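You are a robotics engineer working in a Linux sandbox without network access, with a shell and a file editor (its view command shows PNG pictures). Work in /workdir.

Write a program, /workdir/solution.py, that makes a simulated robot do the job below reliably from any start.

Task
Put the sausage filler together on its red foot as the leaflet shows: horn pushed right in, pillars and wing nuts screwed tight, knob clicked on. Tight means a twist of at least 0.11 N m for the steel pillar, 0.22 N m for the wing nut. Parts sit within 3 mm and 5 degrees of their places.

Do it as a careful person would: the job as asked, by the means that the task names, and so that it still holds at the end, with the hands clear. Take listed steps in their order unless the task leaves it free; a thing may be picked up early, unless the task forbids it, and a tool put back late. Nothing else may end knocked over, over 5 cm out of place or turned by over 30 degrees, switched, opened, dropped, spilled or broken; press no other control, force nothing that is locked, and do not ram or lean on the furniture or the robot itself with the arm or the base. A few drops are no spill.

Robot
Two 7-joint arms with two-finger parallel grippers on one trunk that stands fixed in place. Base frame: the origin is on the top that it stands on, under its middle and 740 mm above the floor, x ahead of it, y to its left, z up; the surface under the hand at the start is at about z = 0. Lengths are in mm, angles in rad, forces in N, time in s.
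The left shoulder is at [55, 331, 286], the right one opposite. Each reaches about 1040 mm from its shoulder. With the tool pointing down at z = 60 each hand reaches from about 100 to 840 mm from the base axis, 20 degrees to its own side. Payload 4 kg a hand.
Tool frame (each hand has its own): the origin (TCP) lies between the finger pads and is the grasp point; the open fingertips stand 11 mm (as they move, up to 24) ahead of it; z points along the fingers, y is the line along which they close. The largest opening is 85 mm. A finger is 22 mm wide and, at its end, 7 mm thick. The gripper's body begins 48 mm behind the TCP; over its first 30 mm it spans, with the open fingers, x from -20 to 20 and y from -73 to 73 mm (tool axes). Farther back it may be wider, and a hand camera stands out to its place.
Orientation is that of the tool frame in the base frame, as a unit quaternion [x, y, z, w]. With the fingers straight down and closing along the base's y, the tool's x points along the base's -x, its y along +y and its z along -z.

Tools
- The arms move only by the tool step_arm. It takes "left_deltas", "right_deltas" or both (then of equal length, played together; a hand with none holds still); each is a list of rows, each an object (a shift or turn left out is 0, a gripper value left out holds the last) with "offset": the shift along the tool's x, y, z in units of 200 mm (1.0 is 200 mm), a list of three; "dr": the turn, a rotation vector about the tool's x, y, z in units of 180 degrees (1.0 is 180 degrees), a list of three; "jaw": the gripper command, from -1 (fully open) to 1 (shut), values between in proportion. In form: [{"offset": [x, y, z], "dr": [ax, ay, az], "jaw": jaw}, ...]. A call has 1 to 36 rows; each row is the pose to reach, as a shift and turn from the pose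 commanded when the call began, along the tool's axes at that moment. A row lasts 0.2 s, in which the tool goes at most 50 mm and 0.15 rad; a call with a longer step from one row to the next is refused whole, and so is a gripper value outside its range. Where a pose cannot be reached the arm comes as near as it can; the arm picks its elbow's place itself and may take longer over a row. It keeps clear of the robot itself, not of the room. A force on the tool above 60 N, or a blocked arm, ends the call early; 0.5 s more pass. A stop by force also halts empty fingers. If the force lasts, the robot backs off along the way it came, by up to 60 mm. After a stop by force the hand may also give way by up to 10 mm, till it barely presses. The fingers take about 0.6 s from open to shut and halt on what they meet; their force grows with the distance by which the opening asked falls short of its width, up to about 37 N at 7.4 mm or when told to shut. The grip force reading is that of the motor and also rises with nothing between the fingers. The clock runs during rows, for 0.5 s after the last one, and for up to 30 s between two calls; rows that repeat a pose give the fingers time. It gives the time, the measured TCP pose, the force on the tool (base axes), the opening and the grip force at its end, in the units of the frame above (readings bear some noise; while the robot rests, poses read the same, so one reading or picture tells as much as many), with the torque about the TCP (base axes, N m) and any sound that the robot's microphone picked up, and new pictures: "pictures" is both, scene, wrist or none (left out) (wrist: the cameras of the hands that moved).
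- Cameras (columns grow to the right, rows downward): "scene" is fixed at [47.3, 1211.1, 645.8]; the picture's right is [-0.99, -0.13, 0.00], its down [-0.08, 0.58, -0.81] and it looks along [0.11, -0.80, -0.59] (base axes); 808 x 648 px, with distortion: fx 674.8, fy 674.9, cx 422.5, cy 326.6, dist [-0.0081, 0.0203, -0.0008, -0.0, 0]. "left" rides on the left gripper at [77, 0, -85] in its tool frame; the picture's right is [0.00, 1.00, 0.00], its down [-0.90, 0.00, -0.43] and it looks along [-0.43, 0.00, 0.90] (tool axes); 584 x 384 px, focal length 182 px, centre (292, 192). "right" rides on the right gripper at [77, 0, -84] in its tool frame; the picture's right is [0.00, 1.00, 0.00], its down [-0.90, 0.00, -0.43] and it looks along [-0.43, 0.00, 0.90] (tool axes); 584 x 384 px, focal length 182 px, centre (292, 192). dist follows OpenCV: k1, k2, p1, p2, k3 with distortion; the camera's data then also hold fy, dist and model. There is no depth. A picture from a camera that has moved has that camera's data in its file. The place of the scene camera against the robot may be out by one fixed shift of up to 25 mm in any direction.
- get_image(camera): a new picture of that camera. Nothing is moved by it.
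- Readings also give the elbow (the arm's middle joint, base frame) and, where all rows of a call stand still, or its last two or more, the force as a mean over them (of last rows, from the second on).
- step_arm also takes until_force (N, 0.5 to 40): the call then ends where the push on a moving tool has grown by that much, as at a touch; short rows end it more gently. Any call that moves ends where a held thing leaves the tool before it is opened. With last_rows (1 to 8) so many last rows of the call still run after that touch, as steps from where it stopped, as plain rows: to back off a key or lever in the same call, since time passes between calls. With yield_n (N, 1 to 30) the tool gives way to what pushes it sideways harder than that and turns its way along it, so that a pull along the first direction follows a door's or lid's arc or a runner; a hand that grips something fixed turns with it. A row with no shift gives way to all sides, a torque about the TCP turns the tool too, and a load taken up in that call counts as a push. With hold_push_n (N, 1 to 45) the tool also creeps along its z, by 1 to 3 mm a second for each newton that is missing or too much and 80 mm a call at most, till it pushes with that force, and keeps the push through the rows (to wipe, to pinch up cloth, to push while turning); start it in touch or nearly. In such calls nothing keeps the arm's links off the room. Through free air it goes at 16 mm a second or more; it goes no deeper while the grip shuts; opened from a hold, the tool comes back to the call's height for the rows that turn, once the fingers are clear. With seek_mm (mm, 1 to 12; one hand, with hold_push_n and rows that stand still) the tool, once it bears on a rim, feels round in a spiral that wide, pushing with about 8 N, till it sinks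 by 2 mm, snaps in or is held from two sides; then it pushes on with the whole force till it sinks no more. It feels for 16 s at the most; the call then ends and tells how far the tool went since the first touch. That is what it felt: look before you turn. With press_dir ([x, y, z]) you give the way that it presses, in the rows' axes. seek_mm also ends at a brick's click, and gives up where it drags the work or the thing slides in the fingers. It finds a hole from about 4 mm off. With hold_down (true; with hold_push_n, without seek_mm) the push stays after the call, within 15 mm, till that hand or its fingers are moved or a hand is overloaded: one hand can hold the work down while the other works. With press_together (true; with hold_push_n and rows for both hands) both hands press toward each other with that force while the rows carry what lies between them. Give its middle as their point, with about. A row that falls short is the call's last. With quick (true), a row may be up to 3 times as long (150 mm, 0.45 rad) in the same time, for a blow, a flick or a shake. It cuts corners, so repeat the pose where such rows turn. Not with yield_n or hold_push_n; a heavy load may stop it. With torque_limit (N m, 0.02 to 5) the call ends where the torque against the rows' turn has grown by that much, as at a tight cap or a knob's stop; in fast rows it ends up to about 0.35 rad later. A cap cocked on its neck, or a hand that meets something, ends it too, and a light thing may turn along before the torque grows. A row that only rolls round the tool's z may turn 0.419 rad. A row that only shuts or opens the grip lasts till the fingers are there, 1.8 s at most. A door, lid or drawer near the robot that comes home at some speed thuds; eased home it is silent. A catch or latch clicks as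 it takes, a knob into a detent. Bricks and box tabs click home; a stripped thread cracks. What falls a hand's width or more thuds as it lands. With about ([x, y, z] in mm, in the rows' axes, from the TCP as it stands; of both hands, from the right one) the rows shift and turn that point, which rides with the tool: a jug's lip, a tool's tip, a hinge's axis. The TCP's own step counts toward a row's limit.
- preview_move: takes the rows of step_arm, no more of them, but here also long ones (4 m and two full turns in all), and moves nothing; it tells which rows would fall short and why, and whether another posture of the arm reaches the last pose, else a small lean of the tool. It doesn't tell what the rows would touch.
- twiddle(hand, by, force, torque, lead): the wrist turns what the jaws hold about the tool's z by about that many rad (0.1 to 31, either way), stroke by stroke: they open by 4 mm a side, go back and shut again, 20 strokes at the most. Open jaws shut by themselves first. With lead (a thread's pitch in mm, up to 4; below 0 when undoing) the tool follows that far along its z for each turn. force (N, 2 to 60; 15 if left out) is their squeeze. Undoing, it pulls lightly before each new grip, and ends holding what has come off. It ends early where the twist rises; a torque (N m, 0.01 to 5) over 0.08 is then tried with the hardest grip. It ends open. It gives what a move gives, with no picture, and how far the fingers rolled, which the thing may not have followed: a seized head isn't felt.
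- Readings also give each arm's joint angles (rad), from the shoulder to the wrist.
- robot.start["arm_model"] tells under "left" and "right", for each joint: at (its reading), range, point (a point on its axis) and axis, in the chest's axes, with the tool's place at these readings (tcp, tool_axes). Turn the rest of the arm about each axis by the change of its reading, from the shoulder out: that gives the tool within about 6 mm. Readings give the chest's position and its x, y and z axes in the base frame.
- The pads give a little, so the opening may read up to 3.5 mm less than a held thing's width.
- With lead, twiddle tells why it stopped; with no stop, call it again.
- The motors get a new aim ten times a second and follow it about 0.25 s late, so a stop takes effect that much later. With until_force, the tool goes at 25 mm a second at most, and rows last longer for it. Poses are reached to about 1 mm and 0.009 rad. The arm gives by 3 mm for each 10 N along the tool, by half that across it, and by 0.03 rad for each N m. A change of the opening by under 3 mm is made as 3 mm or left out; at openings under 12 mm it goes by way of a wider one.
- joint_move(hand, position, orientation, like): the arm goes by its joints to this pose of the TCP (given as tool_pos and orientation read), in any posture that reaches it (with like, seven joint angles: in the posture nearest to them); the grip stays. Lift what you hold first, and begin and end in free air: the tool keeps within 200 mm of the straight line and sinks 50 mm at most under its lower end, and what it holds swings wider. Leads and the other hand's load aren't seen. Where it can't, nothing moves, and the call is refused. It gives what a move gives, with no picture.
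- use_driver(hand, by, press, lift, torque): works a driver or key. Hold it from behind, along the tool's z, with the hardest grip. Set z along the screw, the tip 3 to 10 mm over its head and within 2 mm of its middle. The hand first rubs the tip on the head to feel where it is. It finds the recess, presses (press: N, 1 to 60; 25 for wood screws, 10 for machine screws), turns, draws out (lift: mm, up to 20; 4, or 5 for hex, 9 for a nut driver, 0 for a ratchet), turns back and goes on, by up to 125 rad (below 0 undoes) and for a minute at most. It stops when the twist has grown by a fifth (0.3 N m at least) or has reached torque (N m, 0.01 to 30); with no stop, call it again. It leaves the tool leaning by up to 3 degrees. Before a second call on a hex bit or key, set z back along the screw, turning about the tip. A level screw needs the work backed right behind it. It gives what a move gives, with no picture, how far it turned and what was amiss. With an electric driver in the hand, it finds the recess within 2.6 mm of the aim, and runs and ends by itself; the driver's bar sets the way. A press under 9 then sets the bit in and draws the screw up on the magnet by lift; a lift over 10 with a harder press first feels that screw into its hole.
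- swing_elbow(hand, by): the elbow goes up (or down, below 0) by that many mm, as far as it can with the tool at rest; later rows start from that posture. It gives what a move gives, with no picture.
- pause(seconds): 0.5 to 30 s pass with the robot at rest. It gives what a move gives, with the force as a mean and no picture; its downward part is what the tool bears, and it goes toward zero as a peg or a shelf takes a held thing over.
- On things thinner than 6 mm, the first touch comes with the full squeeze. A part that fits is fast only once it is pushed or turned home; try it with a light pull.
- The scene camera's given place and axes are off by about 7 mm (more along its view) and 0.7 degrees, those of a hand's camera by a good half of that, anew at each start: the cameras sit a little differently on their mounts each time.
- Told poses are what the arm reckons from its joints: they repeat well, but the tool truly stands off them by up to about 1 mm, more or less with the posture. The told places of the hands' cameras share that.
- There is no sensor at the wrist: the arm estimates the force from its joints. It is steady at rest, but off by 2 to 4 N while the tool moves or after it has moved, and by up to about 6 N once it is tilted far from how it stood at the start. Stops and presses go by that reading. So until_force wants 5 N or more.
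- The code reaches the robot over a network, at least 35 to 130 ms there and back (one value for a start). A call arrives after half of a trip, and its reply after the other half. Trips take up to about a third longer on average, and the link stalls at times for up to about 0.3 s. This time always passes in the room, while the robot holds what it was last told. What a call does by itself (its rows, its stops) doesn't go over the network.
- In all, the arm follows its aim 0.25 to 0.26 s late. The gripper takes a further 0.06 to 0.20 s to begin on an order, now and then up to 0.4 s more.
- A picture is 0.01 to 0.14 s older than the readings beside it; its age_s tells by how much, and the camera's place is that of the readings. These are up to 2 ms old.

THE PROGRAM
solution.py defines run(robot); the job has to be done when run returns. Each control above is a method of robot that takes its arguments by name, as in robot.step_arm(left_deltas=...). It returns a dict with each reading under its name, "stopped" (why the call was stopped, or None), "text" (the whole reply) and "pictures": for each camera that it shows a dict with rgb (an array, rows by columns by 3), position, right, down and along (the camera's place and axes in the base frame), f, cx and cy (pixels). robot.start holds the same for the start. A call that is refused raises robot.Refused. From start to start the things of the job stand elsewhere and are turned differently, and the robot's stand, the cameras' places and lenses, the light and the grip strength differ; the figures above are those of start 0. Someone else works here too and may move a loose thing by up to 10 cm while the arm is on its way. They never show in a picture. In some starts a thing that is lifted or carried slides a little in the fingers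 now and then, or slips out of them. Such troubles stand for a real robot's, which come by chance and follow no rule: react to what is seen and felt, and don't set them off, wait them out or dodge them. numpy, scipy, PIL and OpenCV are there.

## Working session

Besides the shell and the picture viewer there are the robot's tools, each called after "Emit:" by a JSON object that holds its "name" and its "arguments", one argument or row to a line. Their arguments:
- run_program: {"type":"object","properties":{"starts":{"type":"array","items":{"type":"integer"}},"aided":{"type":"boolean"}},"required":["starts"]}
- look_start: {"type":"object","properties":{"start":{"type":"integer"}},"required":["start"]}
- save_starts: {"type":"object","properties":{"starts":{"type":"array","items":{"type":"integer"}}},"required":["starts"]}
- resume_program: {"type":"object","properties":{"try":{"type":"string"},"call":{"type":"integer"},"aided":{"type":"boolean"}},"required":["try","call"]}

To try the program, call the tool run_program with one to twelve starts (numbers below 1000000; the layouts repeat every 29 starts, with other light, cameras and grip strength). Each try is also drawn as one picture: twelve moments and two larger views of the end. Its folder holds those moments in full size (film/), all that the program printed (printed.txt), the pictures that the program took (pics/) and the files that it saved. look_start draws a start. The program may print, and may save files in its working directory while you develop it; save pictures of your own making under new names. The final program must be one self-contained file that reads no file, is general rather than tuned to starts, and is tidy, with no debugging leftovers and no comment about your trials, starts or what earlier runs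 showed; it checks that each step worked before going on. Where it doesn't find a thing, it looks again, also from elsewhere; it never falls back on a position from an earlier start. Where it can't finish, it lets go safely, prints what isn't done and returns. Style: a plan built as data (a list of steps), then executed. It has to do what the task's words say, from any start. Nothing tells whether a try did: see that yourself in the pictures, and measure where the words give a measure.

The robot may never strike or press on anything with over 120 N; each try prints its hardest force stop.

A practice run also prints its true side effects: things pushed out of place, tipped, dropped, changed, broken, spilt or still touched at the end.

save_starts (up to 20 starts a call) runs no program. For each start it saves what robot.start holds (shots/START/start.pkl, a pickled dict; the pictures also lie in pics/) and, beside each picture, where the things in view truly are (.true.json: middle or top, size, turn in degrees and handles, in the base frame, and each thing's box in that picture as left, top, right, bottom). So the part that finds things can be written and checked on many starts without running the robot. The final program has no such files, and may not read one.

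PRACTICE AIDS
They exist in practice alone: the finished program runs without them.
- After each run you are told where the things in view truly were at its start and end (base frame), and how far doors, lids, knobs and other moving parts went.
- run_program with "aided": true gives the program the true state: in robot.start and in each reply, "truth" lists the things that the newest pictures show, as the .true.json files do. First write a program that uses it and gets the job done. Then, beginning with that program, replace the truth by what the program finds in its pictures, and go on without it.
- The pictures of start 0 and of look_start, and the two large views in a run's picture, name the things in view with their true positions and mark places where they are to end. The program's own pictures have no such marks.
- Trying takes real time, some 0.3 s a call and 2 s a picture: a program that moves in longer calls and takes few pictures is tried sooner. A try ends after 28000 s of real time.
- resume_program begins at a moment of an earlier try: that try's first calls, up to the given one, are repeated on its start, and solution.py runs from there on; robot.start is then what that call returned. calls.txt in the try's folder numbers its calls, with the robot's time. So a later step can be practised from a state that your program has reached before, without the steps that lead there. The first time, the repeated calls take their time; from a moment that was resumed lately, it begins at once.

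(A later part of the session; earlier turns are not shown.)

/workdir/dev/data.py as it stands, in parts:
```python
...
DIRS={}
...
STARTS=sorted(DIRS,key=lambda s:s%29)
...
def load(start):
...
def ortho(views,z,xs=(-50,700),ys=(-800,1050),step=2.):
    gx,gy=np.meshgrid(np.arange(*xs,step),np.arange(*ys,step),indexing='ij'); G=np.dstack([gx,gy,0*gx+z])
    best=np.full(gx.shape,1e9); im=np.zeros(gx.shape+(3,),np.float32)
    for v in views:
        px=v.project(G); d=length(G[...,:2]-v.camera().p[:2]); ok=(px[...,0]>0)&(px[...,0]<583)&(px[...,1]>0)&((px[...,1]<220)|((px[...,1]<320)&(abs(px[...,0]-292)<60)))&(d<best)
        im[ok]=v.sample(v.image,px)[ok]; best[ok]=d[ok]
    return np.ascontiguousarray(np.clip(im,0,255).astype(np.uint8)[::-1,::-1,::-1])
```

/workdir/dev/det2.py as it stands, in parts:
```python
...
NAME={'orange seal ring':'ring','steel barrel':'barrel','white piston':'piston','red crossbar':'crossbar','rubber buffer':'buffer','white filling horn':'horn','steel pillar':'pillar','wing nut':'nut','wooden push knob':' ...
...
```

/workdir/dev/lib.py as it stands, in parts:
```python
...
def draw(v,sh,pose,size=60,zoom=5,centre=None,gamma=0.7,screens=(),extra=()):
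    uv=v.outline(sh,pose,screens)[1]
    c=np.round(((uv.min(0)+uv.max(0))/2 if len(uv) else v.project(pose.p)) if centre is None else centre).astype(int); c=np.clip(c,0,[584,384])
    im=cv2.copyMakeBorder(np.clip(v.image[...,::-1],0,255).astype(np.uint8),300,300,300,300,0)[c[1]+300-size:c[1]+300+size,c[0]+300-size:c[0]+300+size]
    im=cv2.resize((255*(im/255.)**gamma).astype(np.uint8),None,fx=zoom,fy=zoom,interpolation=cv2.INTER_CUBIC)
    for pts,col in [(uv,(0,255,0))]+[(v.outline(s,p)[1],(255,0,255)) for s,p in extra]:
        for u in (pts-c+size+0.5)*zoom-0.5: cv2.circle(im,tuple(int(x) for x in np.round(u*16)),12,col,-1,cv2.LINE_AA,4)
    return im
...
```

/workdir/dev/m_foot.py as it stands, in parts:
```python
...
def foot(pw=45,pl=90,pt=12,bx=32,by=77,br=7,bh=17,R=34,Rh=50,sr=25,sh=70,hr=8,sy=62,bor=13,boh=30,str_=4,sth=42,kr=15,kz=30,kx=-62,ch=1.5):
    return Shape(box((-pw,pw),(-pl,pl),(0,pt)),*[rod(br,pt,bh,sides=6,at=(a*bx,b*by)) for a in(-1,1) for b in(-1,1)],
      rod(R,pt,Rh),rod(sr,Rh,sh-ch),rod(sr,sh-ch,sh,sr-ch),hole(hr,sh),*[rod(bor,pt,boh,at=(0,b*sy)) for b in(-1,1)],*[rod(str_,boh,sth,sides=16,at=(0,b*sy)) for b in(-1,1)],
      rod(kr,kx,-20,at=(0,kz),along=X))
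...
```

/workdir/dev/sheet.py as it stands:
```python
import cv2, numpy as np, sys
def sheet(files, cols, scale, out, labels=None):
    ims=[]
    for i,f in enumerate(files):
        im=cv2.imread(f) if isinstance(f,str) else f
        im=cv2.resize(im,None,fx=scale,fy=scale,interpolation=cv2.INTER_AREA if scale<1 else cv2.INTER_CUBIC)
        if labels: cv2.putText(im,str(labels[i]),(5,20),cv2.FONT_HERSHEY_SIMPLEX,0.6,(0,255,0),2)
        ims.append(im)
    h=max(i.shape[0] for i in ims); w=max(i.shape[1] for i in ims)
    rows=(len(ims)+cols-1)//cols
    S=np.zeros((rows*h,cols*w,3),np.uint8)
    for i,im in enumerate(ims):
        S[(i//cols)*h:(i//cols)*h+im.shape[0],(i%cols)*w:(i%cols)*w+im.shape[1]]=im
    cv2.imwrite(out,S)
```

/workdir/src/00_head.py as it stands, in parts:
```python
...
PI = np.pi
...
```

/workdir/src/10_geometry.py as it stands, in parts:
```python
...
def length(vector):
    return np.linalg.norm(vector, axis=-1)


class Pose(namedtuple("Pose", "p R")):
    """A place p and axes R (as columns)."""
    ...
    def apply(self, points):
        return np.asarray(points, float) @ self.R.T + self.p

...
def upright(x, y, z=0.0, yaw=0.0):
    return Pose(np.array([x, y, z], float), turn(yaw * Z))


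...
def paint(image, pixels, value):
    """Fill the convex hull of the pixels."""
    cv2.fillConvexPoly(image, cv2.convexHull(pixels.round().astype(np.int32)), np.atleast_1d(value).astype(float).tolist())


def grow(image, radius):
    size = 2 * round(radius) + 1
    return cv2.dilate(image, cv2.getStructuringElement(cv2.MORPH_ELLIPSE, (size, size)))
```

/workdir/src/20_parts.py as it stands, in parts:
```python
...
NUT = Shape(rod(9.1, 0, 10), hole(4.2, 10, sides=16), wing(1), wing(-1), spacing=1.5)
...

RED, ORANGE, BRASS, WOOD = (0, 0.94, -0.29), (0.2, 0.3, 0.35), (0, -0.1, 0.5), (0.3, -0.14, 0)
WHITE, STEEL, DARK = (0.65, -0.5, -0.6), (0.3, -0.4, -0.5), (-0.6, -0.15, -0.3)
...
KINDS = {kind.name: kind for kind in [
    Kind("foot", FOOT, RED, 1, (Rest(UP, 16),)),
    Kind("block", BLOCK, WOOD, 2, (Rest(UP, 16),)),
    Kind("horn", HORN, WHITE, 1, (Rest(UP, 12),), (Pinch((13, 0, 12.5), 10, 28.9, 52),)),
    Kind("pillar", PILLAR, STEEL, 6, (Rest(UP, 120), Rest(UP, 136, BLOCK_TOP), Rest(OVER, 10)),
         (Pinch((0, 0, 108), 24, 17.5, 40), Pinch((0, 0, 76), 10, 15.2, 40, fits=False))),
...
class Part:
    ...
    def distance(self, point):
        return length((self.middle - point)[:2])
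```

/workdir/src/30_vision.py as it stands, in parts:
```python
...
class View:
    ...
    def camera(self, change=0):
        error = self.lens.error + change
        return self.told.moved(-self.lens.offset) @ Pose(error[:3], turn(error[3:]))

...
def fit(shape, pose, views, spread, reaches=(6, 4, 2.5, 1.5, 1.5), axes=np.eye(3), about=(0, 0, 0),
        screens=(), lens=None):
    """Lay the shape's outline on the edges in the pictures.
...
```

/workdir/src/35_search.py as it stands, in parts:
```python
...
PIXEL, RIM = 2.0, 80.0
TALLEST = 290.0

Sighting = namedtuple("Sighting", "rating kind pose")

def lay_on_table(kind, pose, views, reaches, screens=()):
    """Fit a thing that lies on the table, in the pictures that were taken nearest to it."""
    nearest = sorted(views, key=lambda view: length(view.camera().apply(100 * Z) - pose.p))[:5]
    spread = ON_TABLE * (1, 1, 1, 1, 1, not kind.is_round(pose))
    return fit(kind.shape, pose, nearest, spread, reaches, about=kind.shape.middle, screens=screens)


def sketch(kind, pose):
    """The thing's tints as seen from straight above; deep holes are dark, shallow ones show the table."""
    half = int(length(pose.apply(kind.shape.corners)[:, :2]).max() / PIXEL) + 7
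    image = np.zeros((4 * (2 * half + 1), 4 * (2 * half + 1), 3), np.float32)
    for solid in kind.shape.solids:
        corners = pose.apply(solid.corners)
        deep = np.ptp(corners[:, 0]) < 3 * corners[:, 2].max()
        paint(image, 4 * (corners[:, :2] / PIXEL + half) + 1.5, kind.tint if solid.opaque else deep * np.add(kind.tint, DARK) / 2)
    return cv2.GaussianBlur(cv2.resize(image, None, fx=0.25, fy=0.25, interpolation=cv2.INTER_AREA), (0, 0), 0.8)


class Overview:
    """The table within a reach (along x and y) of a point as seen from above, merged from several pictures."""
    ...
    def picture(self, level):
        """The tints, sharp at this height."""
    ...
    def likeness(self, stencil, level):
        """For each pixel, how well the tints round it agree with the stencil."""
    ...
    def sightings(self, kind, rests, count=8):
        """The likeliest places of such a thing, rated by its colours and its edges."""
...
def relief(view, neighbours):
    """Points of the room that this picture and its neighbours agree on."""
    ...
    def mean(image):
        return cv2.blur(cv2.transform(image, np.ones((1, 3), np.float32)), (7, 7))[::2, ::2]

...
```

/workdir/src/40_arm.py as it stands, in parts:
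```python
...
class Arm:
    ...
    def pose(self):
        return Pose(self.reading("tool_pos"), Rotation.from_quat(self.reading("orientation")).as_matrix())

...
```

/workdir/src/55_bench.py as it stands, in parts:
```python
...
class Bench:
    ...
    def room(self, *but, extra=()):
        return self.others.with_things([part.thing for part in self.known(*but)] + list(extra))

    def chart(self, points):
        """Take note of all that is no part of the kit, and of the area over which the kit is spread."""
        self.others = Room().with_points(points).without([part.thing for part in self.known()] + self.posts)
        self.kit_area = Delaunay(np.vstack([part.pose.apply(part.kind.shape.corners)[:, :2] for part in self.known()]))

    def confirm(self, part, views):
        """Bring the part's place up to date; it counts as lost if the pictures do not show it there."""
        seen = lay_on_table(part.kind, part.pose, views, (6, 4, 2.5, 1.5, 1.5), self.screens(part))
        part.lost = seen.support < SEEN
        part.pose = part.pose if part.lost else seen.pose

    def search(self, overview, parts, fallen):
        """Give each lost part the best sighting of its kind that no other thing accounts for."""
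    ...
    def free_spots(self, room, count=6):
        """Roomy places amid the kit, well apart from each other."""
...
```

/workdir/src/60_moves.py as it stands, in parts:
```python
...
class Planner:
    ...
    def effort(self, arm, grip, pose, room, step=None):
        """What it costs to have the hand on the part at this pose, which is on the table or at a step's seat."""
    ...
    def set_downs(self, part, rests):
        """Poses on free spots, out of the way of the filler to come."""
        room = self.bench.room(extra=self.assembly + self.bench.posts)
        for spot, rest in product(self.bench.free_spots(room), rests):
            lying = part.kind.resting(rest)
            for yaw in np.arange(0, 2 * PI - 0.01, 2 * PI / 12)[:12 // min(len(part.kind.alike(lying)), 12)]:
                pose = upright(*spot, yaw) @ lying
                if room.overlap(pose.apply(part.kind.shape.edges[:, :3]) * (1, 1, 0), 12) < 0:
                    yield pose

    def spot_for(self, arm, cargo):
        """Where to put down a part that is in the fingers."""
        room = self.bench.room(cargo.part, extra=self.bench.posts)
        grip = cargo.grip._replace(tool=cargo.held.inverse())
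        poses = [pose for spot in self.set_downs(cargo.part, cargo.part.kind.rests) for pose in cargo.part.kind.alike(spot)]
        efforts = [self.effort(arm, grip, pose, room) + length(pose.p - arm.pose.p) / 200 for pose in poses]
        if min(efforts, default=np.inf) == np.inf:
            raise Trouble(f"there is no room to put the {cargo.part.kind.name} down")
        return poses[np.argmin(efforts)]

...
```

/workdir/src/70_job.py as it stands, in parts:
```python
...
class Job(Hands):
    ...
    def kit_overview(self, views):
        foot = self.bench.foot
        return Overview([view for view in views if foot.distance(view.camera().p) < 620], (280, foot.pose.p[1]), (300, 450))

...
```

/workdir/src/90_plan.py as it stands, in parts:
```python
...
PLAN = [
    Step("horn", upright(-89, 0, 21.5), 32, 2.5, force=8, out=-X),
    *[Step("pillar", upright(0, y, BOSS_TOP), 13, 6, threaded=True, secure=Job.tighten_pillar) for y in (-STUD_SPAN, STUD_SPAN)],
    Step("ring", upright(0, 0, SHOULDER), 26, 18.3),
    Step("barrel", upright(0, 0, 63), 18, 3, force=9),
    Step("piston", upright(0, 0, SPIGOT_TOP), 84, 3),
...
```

```bash
cd /workdir; python3 - <<'E'
p='/workdir/src/60_moves.py'; s=open(p).read()
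s=s.replace("product(self.bench.free_spots(room), rests):","product(self.bench.free_spots(room), [rest for rest in rests if not rest.floor]):")
s=s.replace("efforts = [self.effort(arm, grip, pose, room) + length(pose.p - arm.pose.p) / 200 for pose in poses]","efforts = [self.effort(arm, grip, pose, room) + length(pose.p - arm.pose.p) / 200 - 3 * pose.R[2, 2] for pose in poses]")
open(p,'w').write(s)
E
cat > dev/bench1.py <<'E'
# offline: find parts + stereo from recorded surveys, cache result
from det2 import *
class Rb: pass
def mkjob(s):
    r=Rb(); r.start=pickle.load(open(DIRS[s]+'/start.pkl','rb')); return Job(r,PLAN)
if __name__=='__main__':
  for s in STARTS[int(sys.argv[1]):int(sys.argv[2])]:
    t0=time.time(); V,T=load(s); vs=V['left']+V['right']; TA=T; T=[t for t in T if t['name'] in NAME]
    job=mkjob(s); b=job.bench
    b.search(Overview(vs,(310,0),(200,760)),[b.foot],False); t1=time.time()
    for side in V:
        for t in T:
            if NAME[t['name']] in ('crossbar','piston','ring'):
                k=KINDS[NAME[t['name']]]; p=upright(*t['centre'][:2],0,np.radians(t['yaw'])); n=[v for v in V[side] if abs(v.camera().p[1]-p.p[1])<200]
                if len(n)>3: fit(k.shape,p,n,np.array([.3,.3,0,0,0,.01]),(3,3,2,1.5),lens=n[0].lens)
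    b.confirm(b.foot,vs); t2=time.time()
    b.search(job.kit_overview(vs),b.parts,False); t3=time.time()
    pts=np.vstack([relief(v,(a,c)) for sw in V.values() for a,v,c in zip(sw,sw[1:],sw[2:]) if b.foot.distance(v.camera().p)<620]); t4=time.time()
    bad=[]
    for p in b.parts[1:]:
        e=[length(p.middle-t['centre']) for t in T if NAME[t['name']]==p.kind.name and not p.lost]
        if p.lost or (e and min(e)>5): bad.append((p.kind.name,None if p.lost else round(min(e),1)))
    print(s,s%29,'foot',b.foot.pose.p[:2],round(b.foot.pose.yaw,2),'bad',bad,'t',np.diff([t0,t1,t2,t3,t4]).round(),len(pts),flush=True)
    pickle.dump(([(p.kind.name,None if p.lost else tuple(p.pose)) for p in b.parts],pts,TA,ortho(vs,10)),open(f'out/bench{s}.pkl','wb'))
E
cd dev; export OMP_NUM_THREADS=1 OPENBLAS_NUM_THREADS=1; (python3 bench1.py 0 14 > out/b0.txt 2>&1 &  python3 bench1.py 14 28 > out/b1.txt 2>&1; wait); cat out/b0.txt out/b1.txt
```

```text
29 0 foot [310.54 470.11] 0.0 bad [('block', np.float64(5.0))] t [ 9.  0. 13. 12.] 95344
30 1 foot [198.62  42.11] -0.79 bad [('block', np.float64(5.2)), ('nut', np.float64(13.7))] t [ 7.  0. 13. 12.] 121467
31 2 foot [ 310.43 -130.61] 0.0 bad [('block', np.float64(5.0))] t [ 7.  0. 14. 10.] 105284
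32 3 foot [311.24 370.58] 0.0 bad [('block', np.float64(5.2))] t [ 8.  0. 13. 10.] 96886
33 4 foot [310.68 369.63] 0.0 bad [('block', np.float64(5.2))] t [ 7.  0. 14. 12.] 130017
34 5 foot [ 309.97 -230.13] -0.0 bad [('block', np.float64(5.0))] t [ 7.  0. 14. 12.] 83309
64 6 foot [310.22  69.64] -0.0 bad [('block', np.float64(5.1))] t [ 7.  0. 14. 14.] 132244
36 7 foot [310.01 -80.79] -0.0 bad [('block', np.float64(5.0))] t [ 7.  0. 13. 11.] 95449
37 8 foot [311.31 370.25] 0.0 bad [('block', np.float64(5.0)), ('nut', np.float64(6.7))] t [ 8.  0. 15. 13.] 99041
38 9 foot [309.94 170.19] 0.0 bad [('block', np.float64(5.0))] t [ 8.  0. 15. 14.] 151928
39 10 foot [309.88 370.28] 0.0 bad [('block', np.float64(5.1))] t [ 7.  0. 12.  9.] 114866
40 11 foot [310.58 369.87] -0.0 bad [('block', np.float64(5.0))] t [ 7.  0. 13. 11.] 119441
41 12 foot [310.42  70.16] -0.0 bad [('block', np.float64(5.0))] t [ 7.  0. 16. 15.] 120941
42 13 foot [ 311.51 -130.45] 0.0 bad [('block', np.float64(5.1))] t [ 7.  0. 14. 13.] 103606
43 14 foot [ 309.47 -129.36] 0.0 bad [('block', np.float64(5.1))] t [ 9.  0. 15. 10.] 104714
44 15 foot [ 310.4  -179.26] 0.0 bad [('block', np.float64(5.1))] t [ 7.  0. 13. 10.] 93793
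45 16 foot [ 309.76 -229.71] -0.0 bad [('block', np.float64(5.1)), ('nut', np.float64(6.1))] t [ 8.  0. 13. 10.] 86752
46 17 foot [310.65 170.25] -0.0 bad [('block', np.float64(5.2))] t [ 7.  0. 14. 13.] 143935
47 18 foot [310.39 -29.92] -0.0 bad [('block', np.float64(5.0)), ('nut', np.float64(7.2))] t [ 8.  0. 15. 13.] 114658
48 19 foot [ 310.16 -229.81] 0.0 bad [('block', np.float64(5.0)), ('nut', np.float64(7.6))] t [ 7.  0. 15. 10.] 91025
49 20 foot [310.01 169.74] 0.0 bad [('block', np.float64(5.1))] t [ 7.  0. 14. 13.] 131030
50 21 foot [260.33  19.91] -0.0 bad [('block', np.float64(5.1)), ('nut', np.float64(10.7))] t [ 7.  0. 13. 14.] 130508
51 22 foot [312.44 468.92] -0.0 bad [('block', np.float64(5.4))] t [ 8.  0. 14. 11.] 103549
52 23 foot [ 310.57 -129.98] -0.0 bad [('block', np.float64(5.2))] t [ 7.  0. 13. 13.] 111417
53 24 foot [310.31 170.36] -0.0 bad [('block', np.float64(5.1))] t [ 9.  0. 12. 12.] 125301
54 25 foot [310.72 -30.23] 0.0 bad [('block', np.float64(5.1))] t [ 7.  0. 13. 14.] 135024
55 26 foot [311.03 170.14] -0.0 bad [('block', np.float64(5.3)), ('nut', np.float64(8.6))] t [ 7.  0. 16. 11.] 147141
56 27 foot [ 309.83 -180.25] -0.0 bad [('block', np.float64(5.1))] t [ 7.  0. 14.  8.] 106700
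```

```bash
cd /workdir/dev; cat > t.py <<'E'
from bench1 import *
ims=[]
for s in (30,50,55,48):
    P,pts,TA,top=pickle.load(open(f'out/bench{s}.pkl','rb')); V,T=load(s); vs=V['left']+V['right']
    tr=[t for t in TA if t['name']=='wing nut']
    nuts=[Pose(*p) for n,p in P if n=='nut']
    e=[min(length(p.p[:2]-t['centre'][:2]) for t in tr) for p in nuts]; p=nuts[int(np.argmax(e))]; t=min(tr,key=lambda t:length(p.p[:2]-t['centre'][:2]))
    tp=upright(*t['centre'][:2],0,np.radians(t['yaw']))
    print(s,p.p,np.degrees(p.yaw),t)
    near=sorted(vs,key=lambda v:length(v.camera().apply(100*Z)-p.p))[:3]
    ims.append(np.vstack([draw(v,NUT,p,size=22,zoom=6) for v in near]))
cv2.imwrite('out/a.png',np.hstack(ims))
E
python3 t.py
```

```text
30 [336.63 405.23   0.  ] 100.03367424229656 {'name': 'wing nut', 'centre': [333.0, 392.0, 11.0], 'size': [38.0, 18.0, 21.0], 'yaw': -125.0, 'tilt': 0, 'foot_top_z': [0.0, 21.0]}
50 [198.3  320.36  -0.  ] 77.81878836180705 {'name': 'wing nut', 'centre': [192.0, 329.0, 11.0], 'size': [38.0, 18.0, 21.0], 'yaw': 112.0, 'tilt': 0, 'foot_top_z': [0.0, 21.0]}
55 [321.14 466.71   0.  ] 164.84918097025098 {'name': 'wing nut', 'centre': [329.0, 470.0, 11.0], 'size': [38.0, 18.0, 21.0], 'yaw': 2.0, 'tilt': 0, 'foot_top_z': [0.0, 21.0]}
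48 [409.49  52.13  -0.  ] 27.007010543074067 {'name': 'wing nut', 'centre': [416.0, 56.0, 11.0], 'size': [38.0, 18.0, 21.0], 'yaw': 35.0, 'tilt': 0, 'foot_top_z': [0.0, 21.0]}
```

View /workdir/dev/out/a.png

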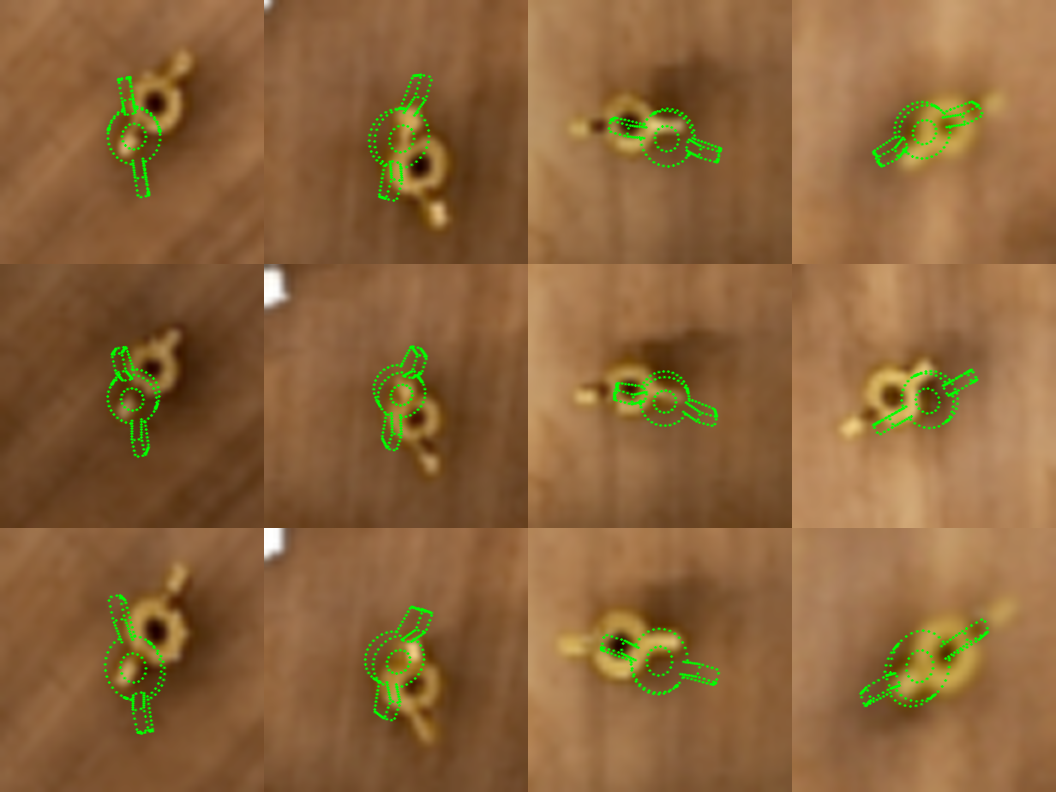

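```bash
cd /workdir/dev; cat > t.py <<'E'
from bench1 import *
acc=collections.defaultdict(list); store=[]
for s in STARTS:
    V,T=load(s); vs=V['left']+V['right']; T=[t for t in T if t['name'] in NAME]
    for side in V:
        for t in T:
            if NAME[t['name']] in ('crossbar','piston','ring'):
                k=KINDS[NAME[t['name']]]; p=upright(*t['centre'][:2],0,np.radians(t['yaw'])); n=[v for v in V[side] if abs(v.camera().p[1]-p.p[1])<200]
                if len(n)>3: fit(k.shape,p,n,np.array([.3,.3,0,0,0,.01]),(3,3,2,1.5),lens=n[0].lens)
    for t in T:
        n=NAME[t['name']]
        if n=='nut':
            o=Overview([v for v in vs if abs(v.camera().p[1]-t['centre'][1])<300],t['centre'],(20,20)); im=o.picture(12)
            im=im-np.median(im[30:70,30:70].reshape(-1,3),0)
            M=cv2.getRotationMatrix2D((50,50),t['yaw'],1); acc[n].append(cv2.warpAffine(im,M,(100,100))[36:65,36:65])
A=np.array(acc['nut']); m=A.mean(0); pickle.dump(A,open('out/nutpatch.pkl','wb'))
for k in range(3): print(m[14,14:27,k],m[14:23,14,k])
print(A[:,14,14].std(0),A[:,17,14].std(0),A[:,14,22].std(0))
E
python3 t.py
```

```text
[-0.48 -0.33 -0.08  0.04 -0.02 -0.08 -0.06 -0.02  0.    0.   -0.02 -0.03 -0.03] [-0.48 -0.32 -0.06  0.1   0.07 -0.06 -0.13 -0.12 -0.1 ]
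[ 0.2   0.09 -0.05 -0.11 -0.07 -0.03 -0.04 -0.05 -0.06 -0.05 -0.03 -0.01  0.  ] [ 0.2   0.08 -0.06 -0.13 -0.1  -0.03  0.03  0.03  0.03]
[0.55 0.62 0.56 0.48 0.55 0.57 0.49 0.42 0.35 0.28 0.2  0.13 0.06] [0.55 0.61 0.53 0.38 0.35 0.4  0.32 0.16 0.07]
[0.17 0.13 0.34] [0.08 0.04 0.1 ] [0.16 0.08 0.14]
```

```bash
cd /workdir; python3 - <<'E'
p='/workdir/src/35_search.py'; s=open(p).read()
s=s.replace("deep * np.add(kind.tint, DARK) / 2)","deep * np.maximum(np.add(kind.tint, SHADE), -0.6))")
s=s.replace("TALLEST = 290.0\n","TALLEST = 290.0\nSHADE = (-0.75, 0.3, 0.1)\n")
open(p,'w').write(s)
p='/workdir/src/20_parts.py'; s=open(p).read()
s=s.replace("(0, -0.1, 0.5)","(0.1, -0.12, 0.48)")
open(p,'w').write(s)
p='/workdir/dev/bench1.py'; s=open(p).read()
s=s.replace("e=[length(p.middle-t['centre'])","e=[length((p.middle-t['centre'])*(1,1,p.kind.name!='block'))").replace("min(e)>5","min(e)>3").replace("round(min(e),1)","round(float(min(e)),1)")
open(p,'w').write(s)
E
cd dev; export OMP_NUM_THREADS=1 OPENBLAS_NUM_THREADS=1; (python3 bench1.py 0 14 > out/b0.txt 2>&1 &  python3 bench1.py 14 28 > out/b1.txt 2>&1; wait); cat out/b0.txt out/b1.txt | grep -v "bad \[\]"
cat > bench2.py <<'E'
# offline: planner on cached benches
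from bench1 import *
def restore(s):
    P,pts,TA,top=pickle.load(open(f'out/bench{s}.pkl','rb')); job=mkjob(s); b=job.bench
    for part,(n,p) in zip(b.parts,P): part.pose,part.lost=Pose(*p),False
    b.chart(pts); return job,TA,top
def mapimg(job,top):
    H=job.bench.room().heights; xs,ys=(-50,700),(-800,1050)
    h=H[int((xs[0]+300)/2):int((xs[1]+300)/2),int((ys[0]+1300)/2):int((ys[1]+1300)/2)][::-1,::-1]
    O=job.bench.others.heights[int((xs[0]+300)/2):int((xs[1]+300)/2),int((ys[0]+1300)/2):int((ys[1]+1300)/2)][::-1,::-1]
    im=top.copy(); col=cv2.applyColorMap(np.clip(O,0,255).astype(np.uint8),cv2.COLORMAP_JET); im[O>0]=(0.3*im+0.7*col)[O>0]
    c=int((1050-job.bench.foot.pose.p[1])/2); c=np.clip(c,290,925-290); return im[:,c-290:c+290]
if __name__=='__main__':
    ims=[mapimg(*restore(int(s))[::2]) for s in sys.argv[1:]]
    cv2.imwrite('out/a.png',np.vstack([np.hstack(ims[k:k+2]) for k in range(0,len(ims),2)]))
E
python3 bench2.py 29 30 32 40 51 50
```

```text
30 1 foot [198.62  42.11] -0.79 bad [('nut', 13.1), ('nut', 13.6)] t [ 9.  0. 14. 13.] 121467
37 8 foot [311.31 370.25] 0.0 bad [('buffer', 4.0), ('knob', 3.9)] t [ 8.  0. 13.  9.] 99041
42 13 foot [ 311.51 -130.45] 0.0 bad [('knob', 3.2)] t [ 6.  0. 12.  9.] 103606
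43 14 foot [ 309.47 -129.36] 0.0 bad [('ring', 4.8)] t [ 7.  0. 12. 14.] 104714
44 15 foot [ 310.4  -179.26] 0.0 bad [('horn', 3.4), ('ring', 4.5), ('nut', 5.0), ('nut', 3.2)] t [ 8.  0. 13. 12.] 93793
45 16 foot [ 309.76 -229.71] -0.0 bad [('nut', 4.2), ('nut', 4.1)] t [ 9.  0. 15. 11.] 86752
48 19 foot [ 310.16 -229.81] 0.0 bad [('horn', 4.3), ('nut', 7.6)] t [ 7.  0. 12. 10.] 91025
50 21 foot [260.33  19.91] -0.0 bad [('nut', 12.8)] t [ 7.  0. 13. 13.] 130508
51 22 foot [312.44 468.92] -0.0 bad [('nut', 3.1), ('buffer', 3.4), ('knob', 3.2)] t [ 7.  0. 12.  8.] 103549
53 24 foot [310.31 170.36] -0.0 bad [('nut', 11.9)] t [ 7.  0. 12. 11.] 125301
55 26 foot [311.02 170.14] -0.0 bad [('nut', 11.3), ('nut', 132.4)] t [ 6.  0. 12. 10.] 147141
56 27 foot [ 309.83 -180.25] -0.0 bad [('nut', 4.9)] t [ 6.  0. 12.  7.] 106700
```

View /workdir/dev/out/a.png

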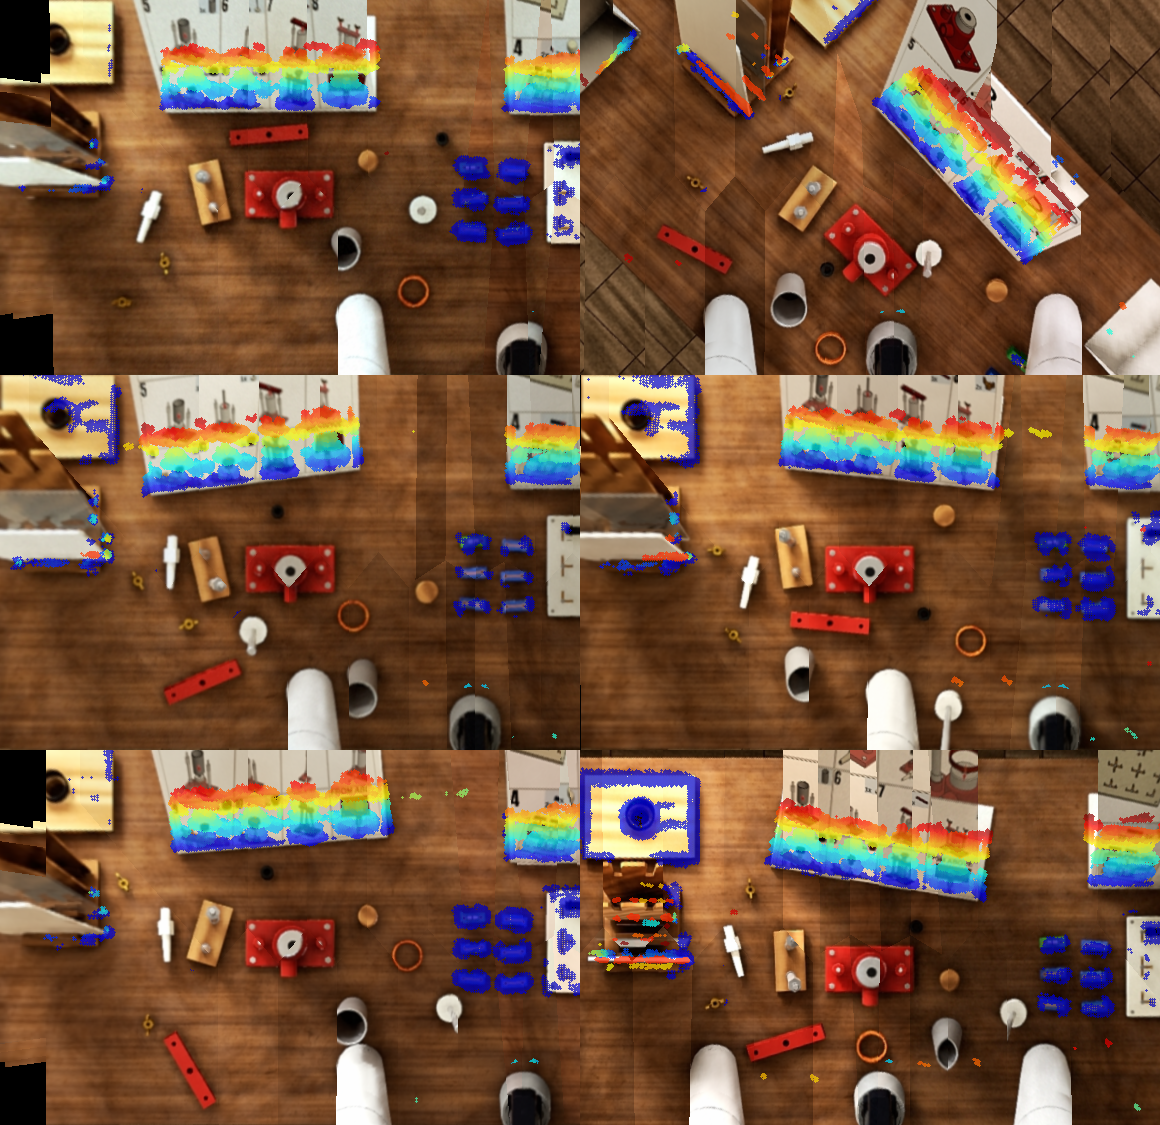

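```bash
cd /workdir/dev; cat > t.py <<'E'
from bench1 import *
ims=[]
for s in (30,50,53,55):
    V,T=load(s); vs=V['left']+V['right']; T=[t for t in T if t['name'] in NAME]
    for side in V:
        for t in T:
            if NAME[t['name']] in ('crossbar','piston','ring'):
                k=KINDS[NAME[t['name']]]; p=upright(*t['centre'][:2],0,np.radians(t['yaw'])); n=[v for v in V[side] if abs(v.camera().p[1]-p.p[1])<200]
                if len(n)>3: fit(k.shape,p,n,np.array([.3,.3,0,0,0,.01]),(3,3,2,1.5),lens=n[0].lens)
        print(side,V[side][0].lens.error*[1,1,1,1e3,1e3,1e3])
    for t in T:
        if NAME[t['name']]=='nut':
            o=Overview([v for v in vs if abs(v.camera().p[1]-t['centre'][1])<500],t['centre'],(25,25)); im=o.picture(12); K=KINDS['nut']
            tp=upright(*t['centre'][:2],0,np.radians(t['yaw']))
            print(s,t['centre'],t['yaw'],'true ncc',round(o.likeness(sketch(K,tp),12)[50:55,50:55].max(),2),'sup',round(lay_on_table(K,tp,vs,(2,1.5)).support,2),[(g.pose.p[:2]-t['centre'][:2],round(np.degrees(g.pose.yaw)),round(float(g.rating),2)) for g in o.sightings(K,K.rests[:1],3)])
            im=im[35:70,35:70]; im=im-np.median(im.reshape(-1,3),0); sk=cv2.resize(sketch(K,tp),(35,35))
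            ims.append(np.vstack([cv2.resize(np.clip(128+200*x[...,k],0,255).astype(np.uint8),None,fx=4,fy=4,interpolation=0) for x in (im,sk) for k in (0,2)]))
cv2.imwrite('out/a.png',np.hstack(ims))
E
python3 t.py
```

```text
left [-2.01  0.41 -3.06  4.92 -4.51 -4.58]
right [ 0.83  3.5   6.74 -1.84  9.94  5.69]
30 [333.0, 392.0, 11.0] -125.0 true ncc 0.05 sup 0.72 [(array([-11.87,  -4.55]), 173, 0.12), (array([ 3.43, 13.63]), 102, 0.13)]
30 [514.0, 204.0, 11.0] 133.0 true ncc 0.11 sup 0.62 [(array([ 7.11, -8.64]), -8, 0.16)]
left [ 0.26 -0.67  1.68 -0.83 -0.43 -2.07]
right [ 1.16  2.65  1.74 -3.85  1.59 -3.55]
50 [192.0, 329.0, 11.0] 112.0 true ncc 0.18 sup 0.71 [(array([ 9.58, -7.35]), 70, 0.11), (array([-2.56, 12.59]), 139, 0.14), (array([-16.81, -25.67]), 138, 0.03)]
50 [419.0, 258.0, 11.0] 5.0 true ncc 0.01 sup 0.67 [(array([0.35, 0.16]), 5, 0.29)]
left [ -3.32   0.54  10.21 -10.5   -1.23   1.02]
right [ 0.77 -1.68  1.05  1.24 -6.91 -1.93]
53 [349.0, 463.0, 11.0] 104.0 true ncc -0.05 sup 0.67 [(array([1.77, 0.53]), 104, 0.34)]
53 [256.0, 583.0, 11.0] -144.0 true ncc 0.06 sup 0.7 [(array([0.67, 0.23]), 28, 0.21)]
left [ 1.71  5.68  1.01 -6.3   5.3   1.3 ]
right [-1.52  0.23  3.7  -3.57  3.49 -1.7 ]
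55 [230.0, 481.0, 11.0] -81.0 true ncc 0.01 sup 0.71 [(array([ 3.02, 12.67]), 131, 0.11)]
55 [329.0, 470.0, 11.0] 2.0 true ncc -0.08 sup 0.68 [(array([-9.22, -6.58]), -176, 0.15)]
```

View /workdir/dev/out/a.png

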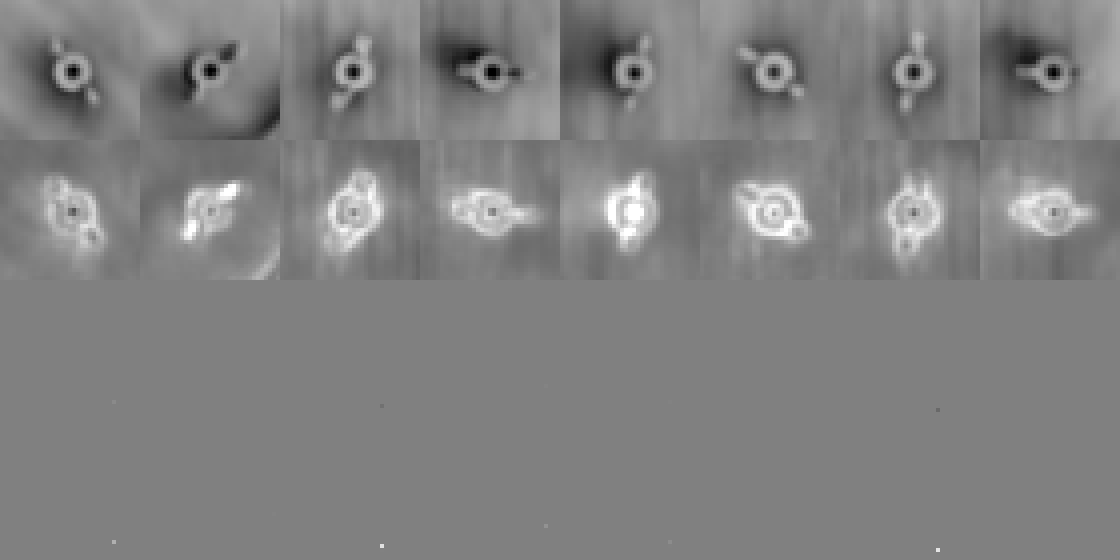

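```bash
cd /workdir/dev; sed -i 's/sketch(K,tp)/sketch(K,tp.moved(-tp.p))/g; s/for s in (30,50,53,55)/for s in (30,55)/' t.py; python3 t.py; python3 - <<'E'
from lib import *
K=KINDS['nut']; s=sketch(K,upright(0,0)); c=len(s)//2
for k in range(3): print(s[c,c:c+13,k],s[c:c+9,c,k])
E
```

```text
left [-2.01  0.41 -3.06  4.92 -4.51 -4.58]
right [ 0.83  3.5   6.74 -1.84  9.94  5.69]
30 [333.0, 392.0, 11.0] -125.0 true ncc 0.29 sup 0.72 [(array([-11.87,  -4.55]), 173, 0.12), (array([ 3.43, 13.63]), 102, 0.13)]
30 [514.0, 204.0, 11.0] 133.0 true ncc 0.46 sup 0.62 [(array([ 7.11, -8.64]), -8, 0.16)]
left [ 1.71  5.68  1.01 -6.3   5.3   1.3 ]
right [-1.52  0.23  3.7  -3.57  3.49 -1.7 ]
55 [230.0, 481.0, 11.0] -81.0 true ncc 0.32 sup 0.71 [(array([ 3.02, 12.67]), 131, 0.11)]
55 [329.0, 470.0, 11.0] 2.0 true ncc 0.35 sup 0.68 [(array([-9.22, -6.58]), -176, 0.15)]
[-0.57 -0.49 -0.25  0.    0.08  0.08  0.07  0.07  0.07  0.05  0.02  0.    0.  ] [-0.57 -0.49 -0.24  0.    0.07  0.03  0.    0.    0.  ]
[ 0.17  0.13  0.03 -0.08 -0.11 -0.09 -0.09 -0.09 -0.09 -0.07 -0.02 -0.   -0.  ] [ 0.17  0.13  0.03 -0.08 -0.09 -0.03 -0.01 -0.   -0.  ]
[0.58 0.56 0.53 0.49 0.44 0.38 0.35 0.35 0.34 0.26 0.09 0.01 0.  ] [0.58 0.56 0.53 0.48 0.36 0.14 0.02 0.   0.  ]
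```

```bash
cd /workdir/dev; cat > t.py <<'E'
from bench1 import *
out=[]
for s in STARTS:
    V,T=load(s); vs=V['left']+V['right']; T=[t for t in T if t['name'] in NAME]
    for side in V:
        for t in T:
            if NAME[t['name']] in ('crossbar','piston','ring'):
                k=KINDS[NAME[t['name']]]; p=upright(*t['centre'][:2],0,np.radians(t['yaw'])); n=[v for v in V[side] if abs(v.camera().p[1]-p.p[1])<200]
                if len(n)>3: fit(k.shape,p,n,np.array([.3,.3,0,0,0,.01]),(3,3,2,1.5),lens=n[0].lens)
    cy=np.mean([t['centre'][1] for t in T]); o=Overview([v for v in vs if abs(v.camera().p[1]-cy)<600],(280,cy),(300,430))
    out.append((s,o.picture(12),o.xs,o.ys,T))
pickle.dump(out,open('out/ov12.pkl','wb'))
E
python3 t.py; cat > t2.py <<'E'
from bench1 import *
D=pickle.load(open('out/ov12.pkl','rb'))
def sk(kind,pose,halo,cb):
    half=int(length(pose.apply(kind.shape.corners)[:, :2]).max()/PIXEL)+11
    image=np.zeros((4*(2*half+1),4*(2*half+1),3),np.float32); m=image[...,0].copy()
    for solid in kind.shape.solids: paint(m,4*(pose.apply(solid.corners)[:, :2]/PIXEL+half)+1.5,1)
    image+=cv2.GaussianBlur(m,(0,0),12)[...,None]*np.float32(SHADE)*halo
    for solid in kind.shape.solids:
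        corners=pose.apply(solid.corners); deep=np.ptp(corners[:,0])<3*corners[:,2].max()
        paint(image,4*(corners[:, :2]/PIXEL+half)+1.5,kind.tint if solid.opaque else deep*np.maximum(np.add(kind.tint,SHADE),-0.6))
    im=cv2.resize(image,None,fx=.25,fy=.25,interpolation=cv2.INTER_AREA)
    return np.dstack([cv2.GaussianBlur(im[...,0],(0,0),0.7),cv2.GaussianBlur(im[...,1:],(0,0),cb)])
def lk(picture,stencil,w):
    window=grow(np.float32(length(stencil)>0.3*length(stencil).max()),w); window/=window.sum()
    stencil=stencil-np.tensordot(window,stencil); strength=np.sqrt((window*length(stencil)**2).sum())
    variance=cv2.filter2D((picture**2).sum(2),-1,window)-(cv2.filter2D(picture,-1,window)**2).sum(2)
    ag=sum(cv2.filter2D(picture[...,k],-1,window*stencil[...,k]/strength) for k in range(3))
    return ag/np.sqrt(np.maximum(variance,0)+(0.4*strength)**2)
for name in sys.argv[1:]:
  K=KINDS[name]
  for halo,cb,w in [(0,0.8,4),(0,0.8,7),(0,1.5,6),(0.5,0.8,6),(0.5,1.5,6),(0.5,1.5,8),(1,1.5,6)]:
    S=[sk(K,upright(0,0,0,y),halo,cb) for y in (np.arange(0,PI,0.3) if name=='nut' else [0])]; R=[]
    for s,pic,xs,ys,T in D:
        best=np.max([lk(pic,x,w) for x in S],0); dall=np.min([np.hypot(xs-t['centre'][0],ys-t['centre'][1]) for t in T],0)
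        for t in T:
            if NAME[t['name']]==name:
                d=np.hypot(xs-t['centre'][0],ys-t['centre'][1]); R.append((best[d<4].max(),best[(d>6)&(d<30)].max(),((best==grow(best,7))&(best>best[d<4].max())&(dall>30)).sum()))
    R=np.array(R); print(name,halo,cb,w,'true',np.percentile(R[:,0],[0,50]),'local margin',np.percentile(R[:,0]-R[:,1],[0,10,50]),'outranked',np.percentile(R[:,2],[50,90,100]),flush=True)
E
python3 t2.py nut & python3 t2.py ring buffer; wait
```

```text
ring 0 0.8 4 true [0.17 0.29] local margin [-0.2  -0.11 -0.01] outranked [0. 0. 1.]
ring 0 0.8 7 true [0.22 0.36] local margin [-0.18 -0.08 -0.01] outranked [0. 0. 0.]
ring 0 1.5 6 true [0.33 0.52] local margin [-0.13 -0.    0.09] outranked [0. 0. 0.]
ring 0.5 0.8 6 true [0.21 0.35] local margin [-0.17 -0.05  0.01] outranked [0. 0. 0.]
ring 0.5 1.5 6 true [0.32 0.5 ] local margin [-0.1   0.03  0.12] outranked [0. 0. 0.]
nut 0 0.8 4 true [0.29 0.55] local margin [-0.09 -0.01  0.12] outranked [ 0.   1.5 20. ]
ring 0.5 1.5 8 true [0.31 0.53] local margin [-0.09  0.02  0.11] outranked [0. 0. 0.]
ring 1 1.5 6 true [0.29 0.45] local margin [-0.07  0.03  0.11] outranked [0. 0. 0.]
buffer 0 0.8 4 true [0.4  0.73] local margin [0.02 0.06 0.13] outranked [0. 0. 5.]
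buffer 0 0.8 7 true [0.42 0.76] local margin [0.02 0.05 0.1 ] outranked [0. 0. 3.]
buffer 0 1.5 6 true [0.42 0.76] local margin [0.02 0.05 0.1 ] outranked [0. 0. 5.]
buffer 0.5 0.8 6 true [0.44 0.79] local margin [0.03 0.05 0.1 ] outranked [0. 0. 2.]
buffer 0.5 1.5 6 true [0.45 0.79] local margin [0.02 0.05 0.09] outranked [0. 0. 2.]
buffer 0.5 1.5 8 true [0.45 0.8 ] local margin [0.02 0.04 0.09] outranked [0. 0. 2.]
nut 0 0.8 7 true [0.37 0.61] local margin [-0.04  0.04  0.11] outranked [0. 0. 1.]
buffer 1 1.5 6 true [0.46 0.81] local margin [0.02 0.05 0.09] outranked [0. 0. 2.]
nut 0 1.5 6 true [0.35 0.62] local margin [-0.06  0.04  0.14] outranked [0. 0. 7.]
nut 0.5 0.8 6 true [0.4  0.63] local margin [-0.04  0.04  0.13] outranked [0. 0. 1.]
nut 0.5 1.5 6 true [0.4  0.65] local margin [-0.04  0.04  0.15] outranked [0. 0. 2.]
nut 0.5 1.5 8 true [0.45 0.68] local margin [-0.04  0.05  0.13] outranked [0. 0. 1.]
nut 1 1.5 6 true [0.45 0.67] local margin [-0.02  0.05  0.16] outranked [0. 0. 1.]
```

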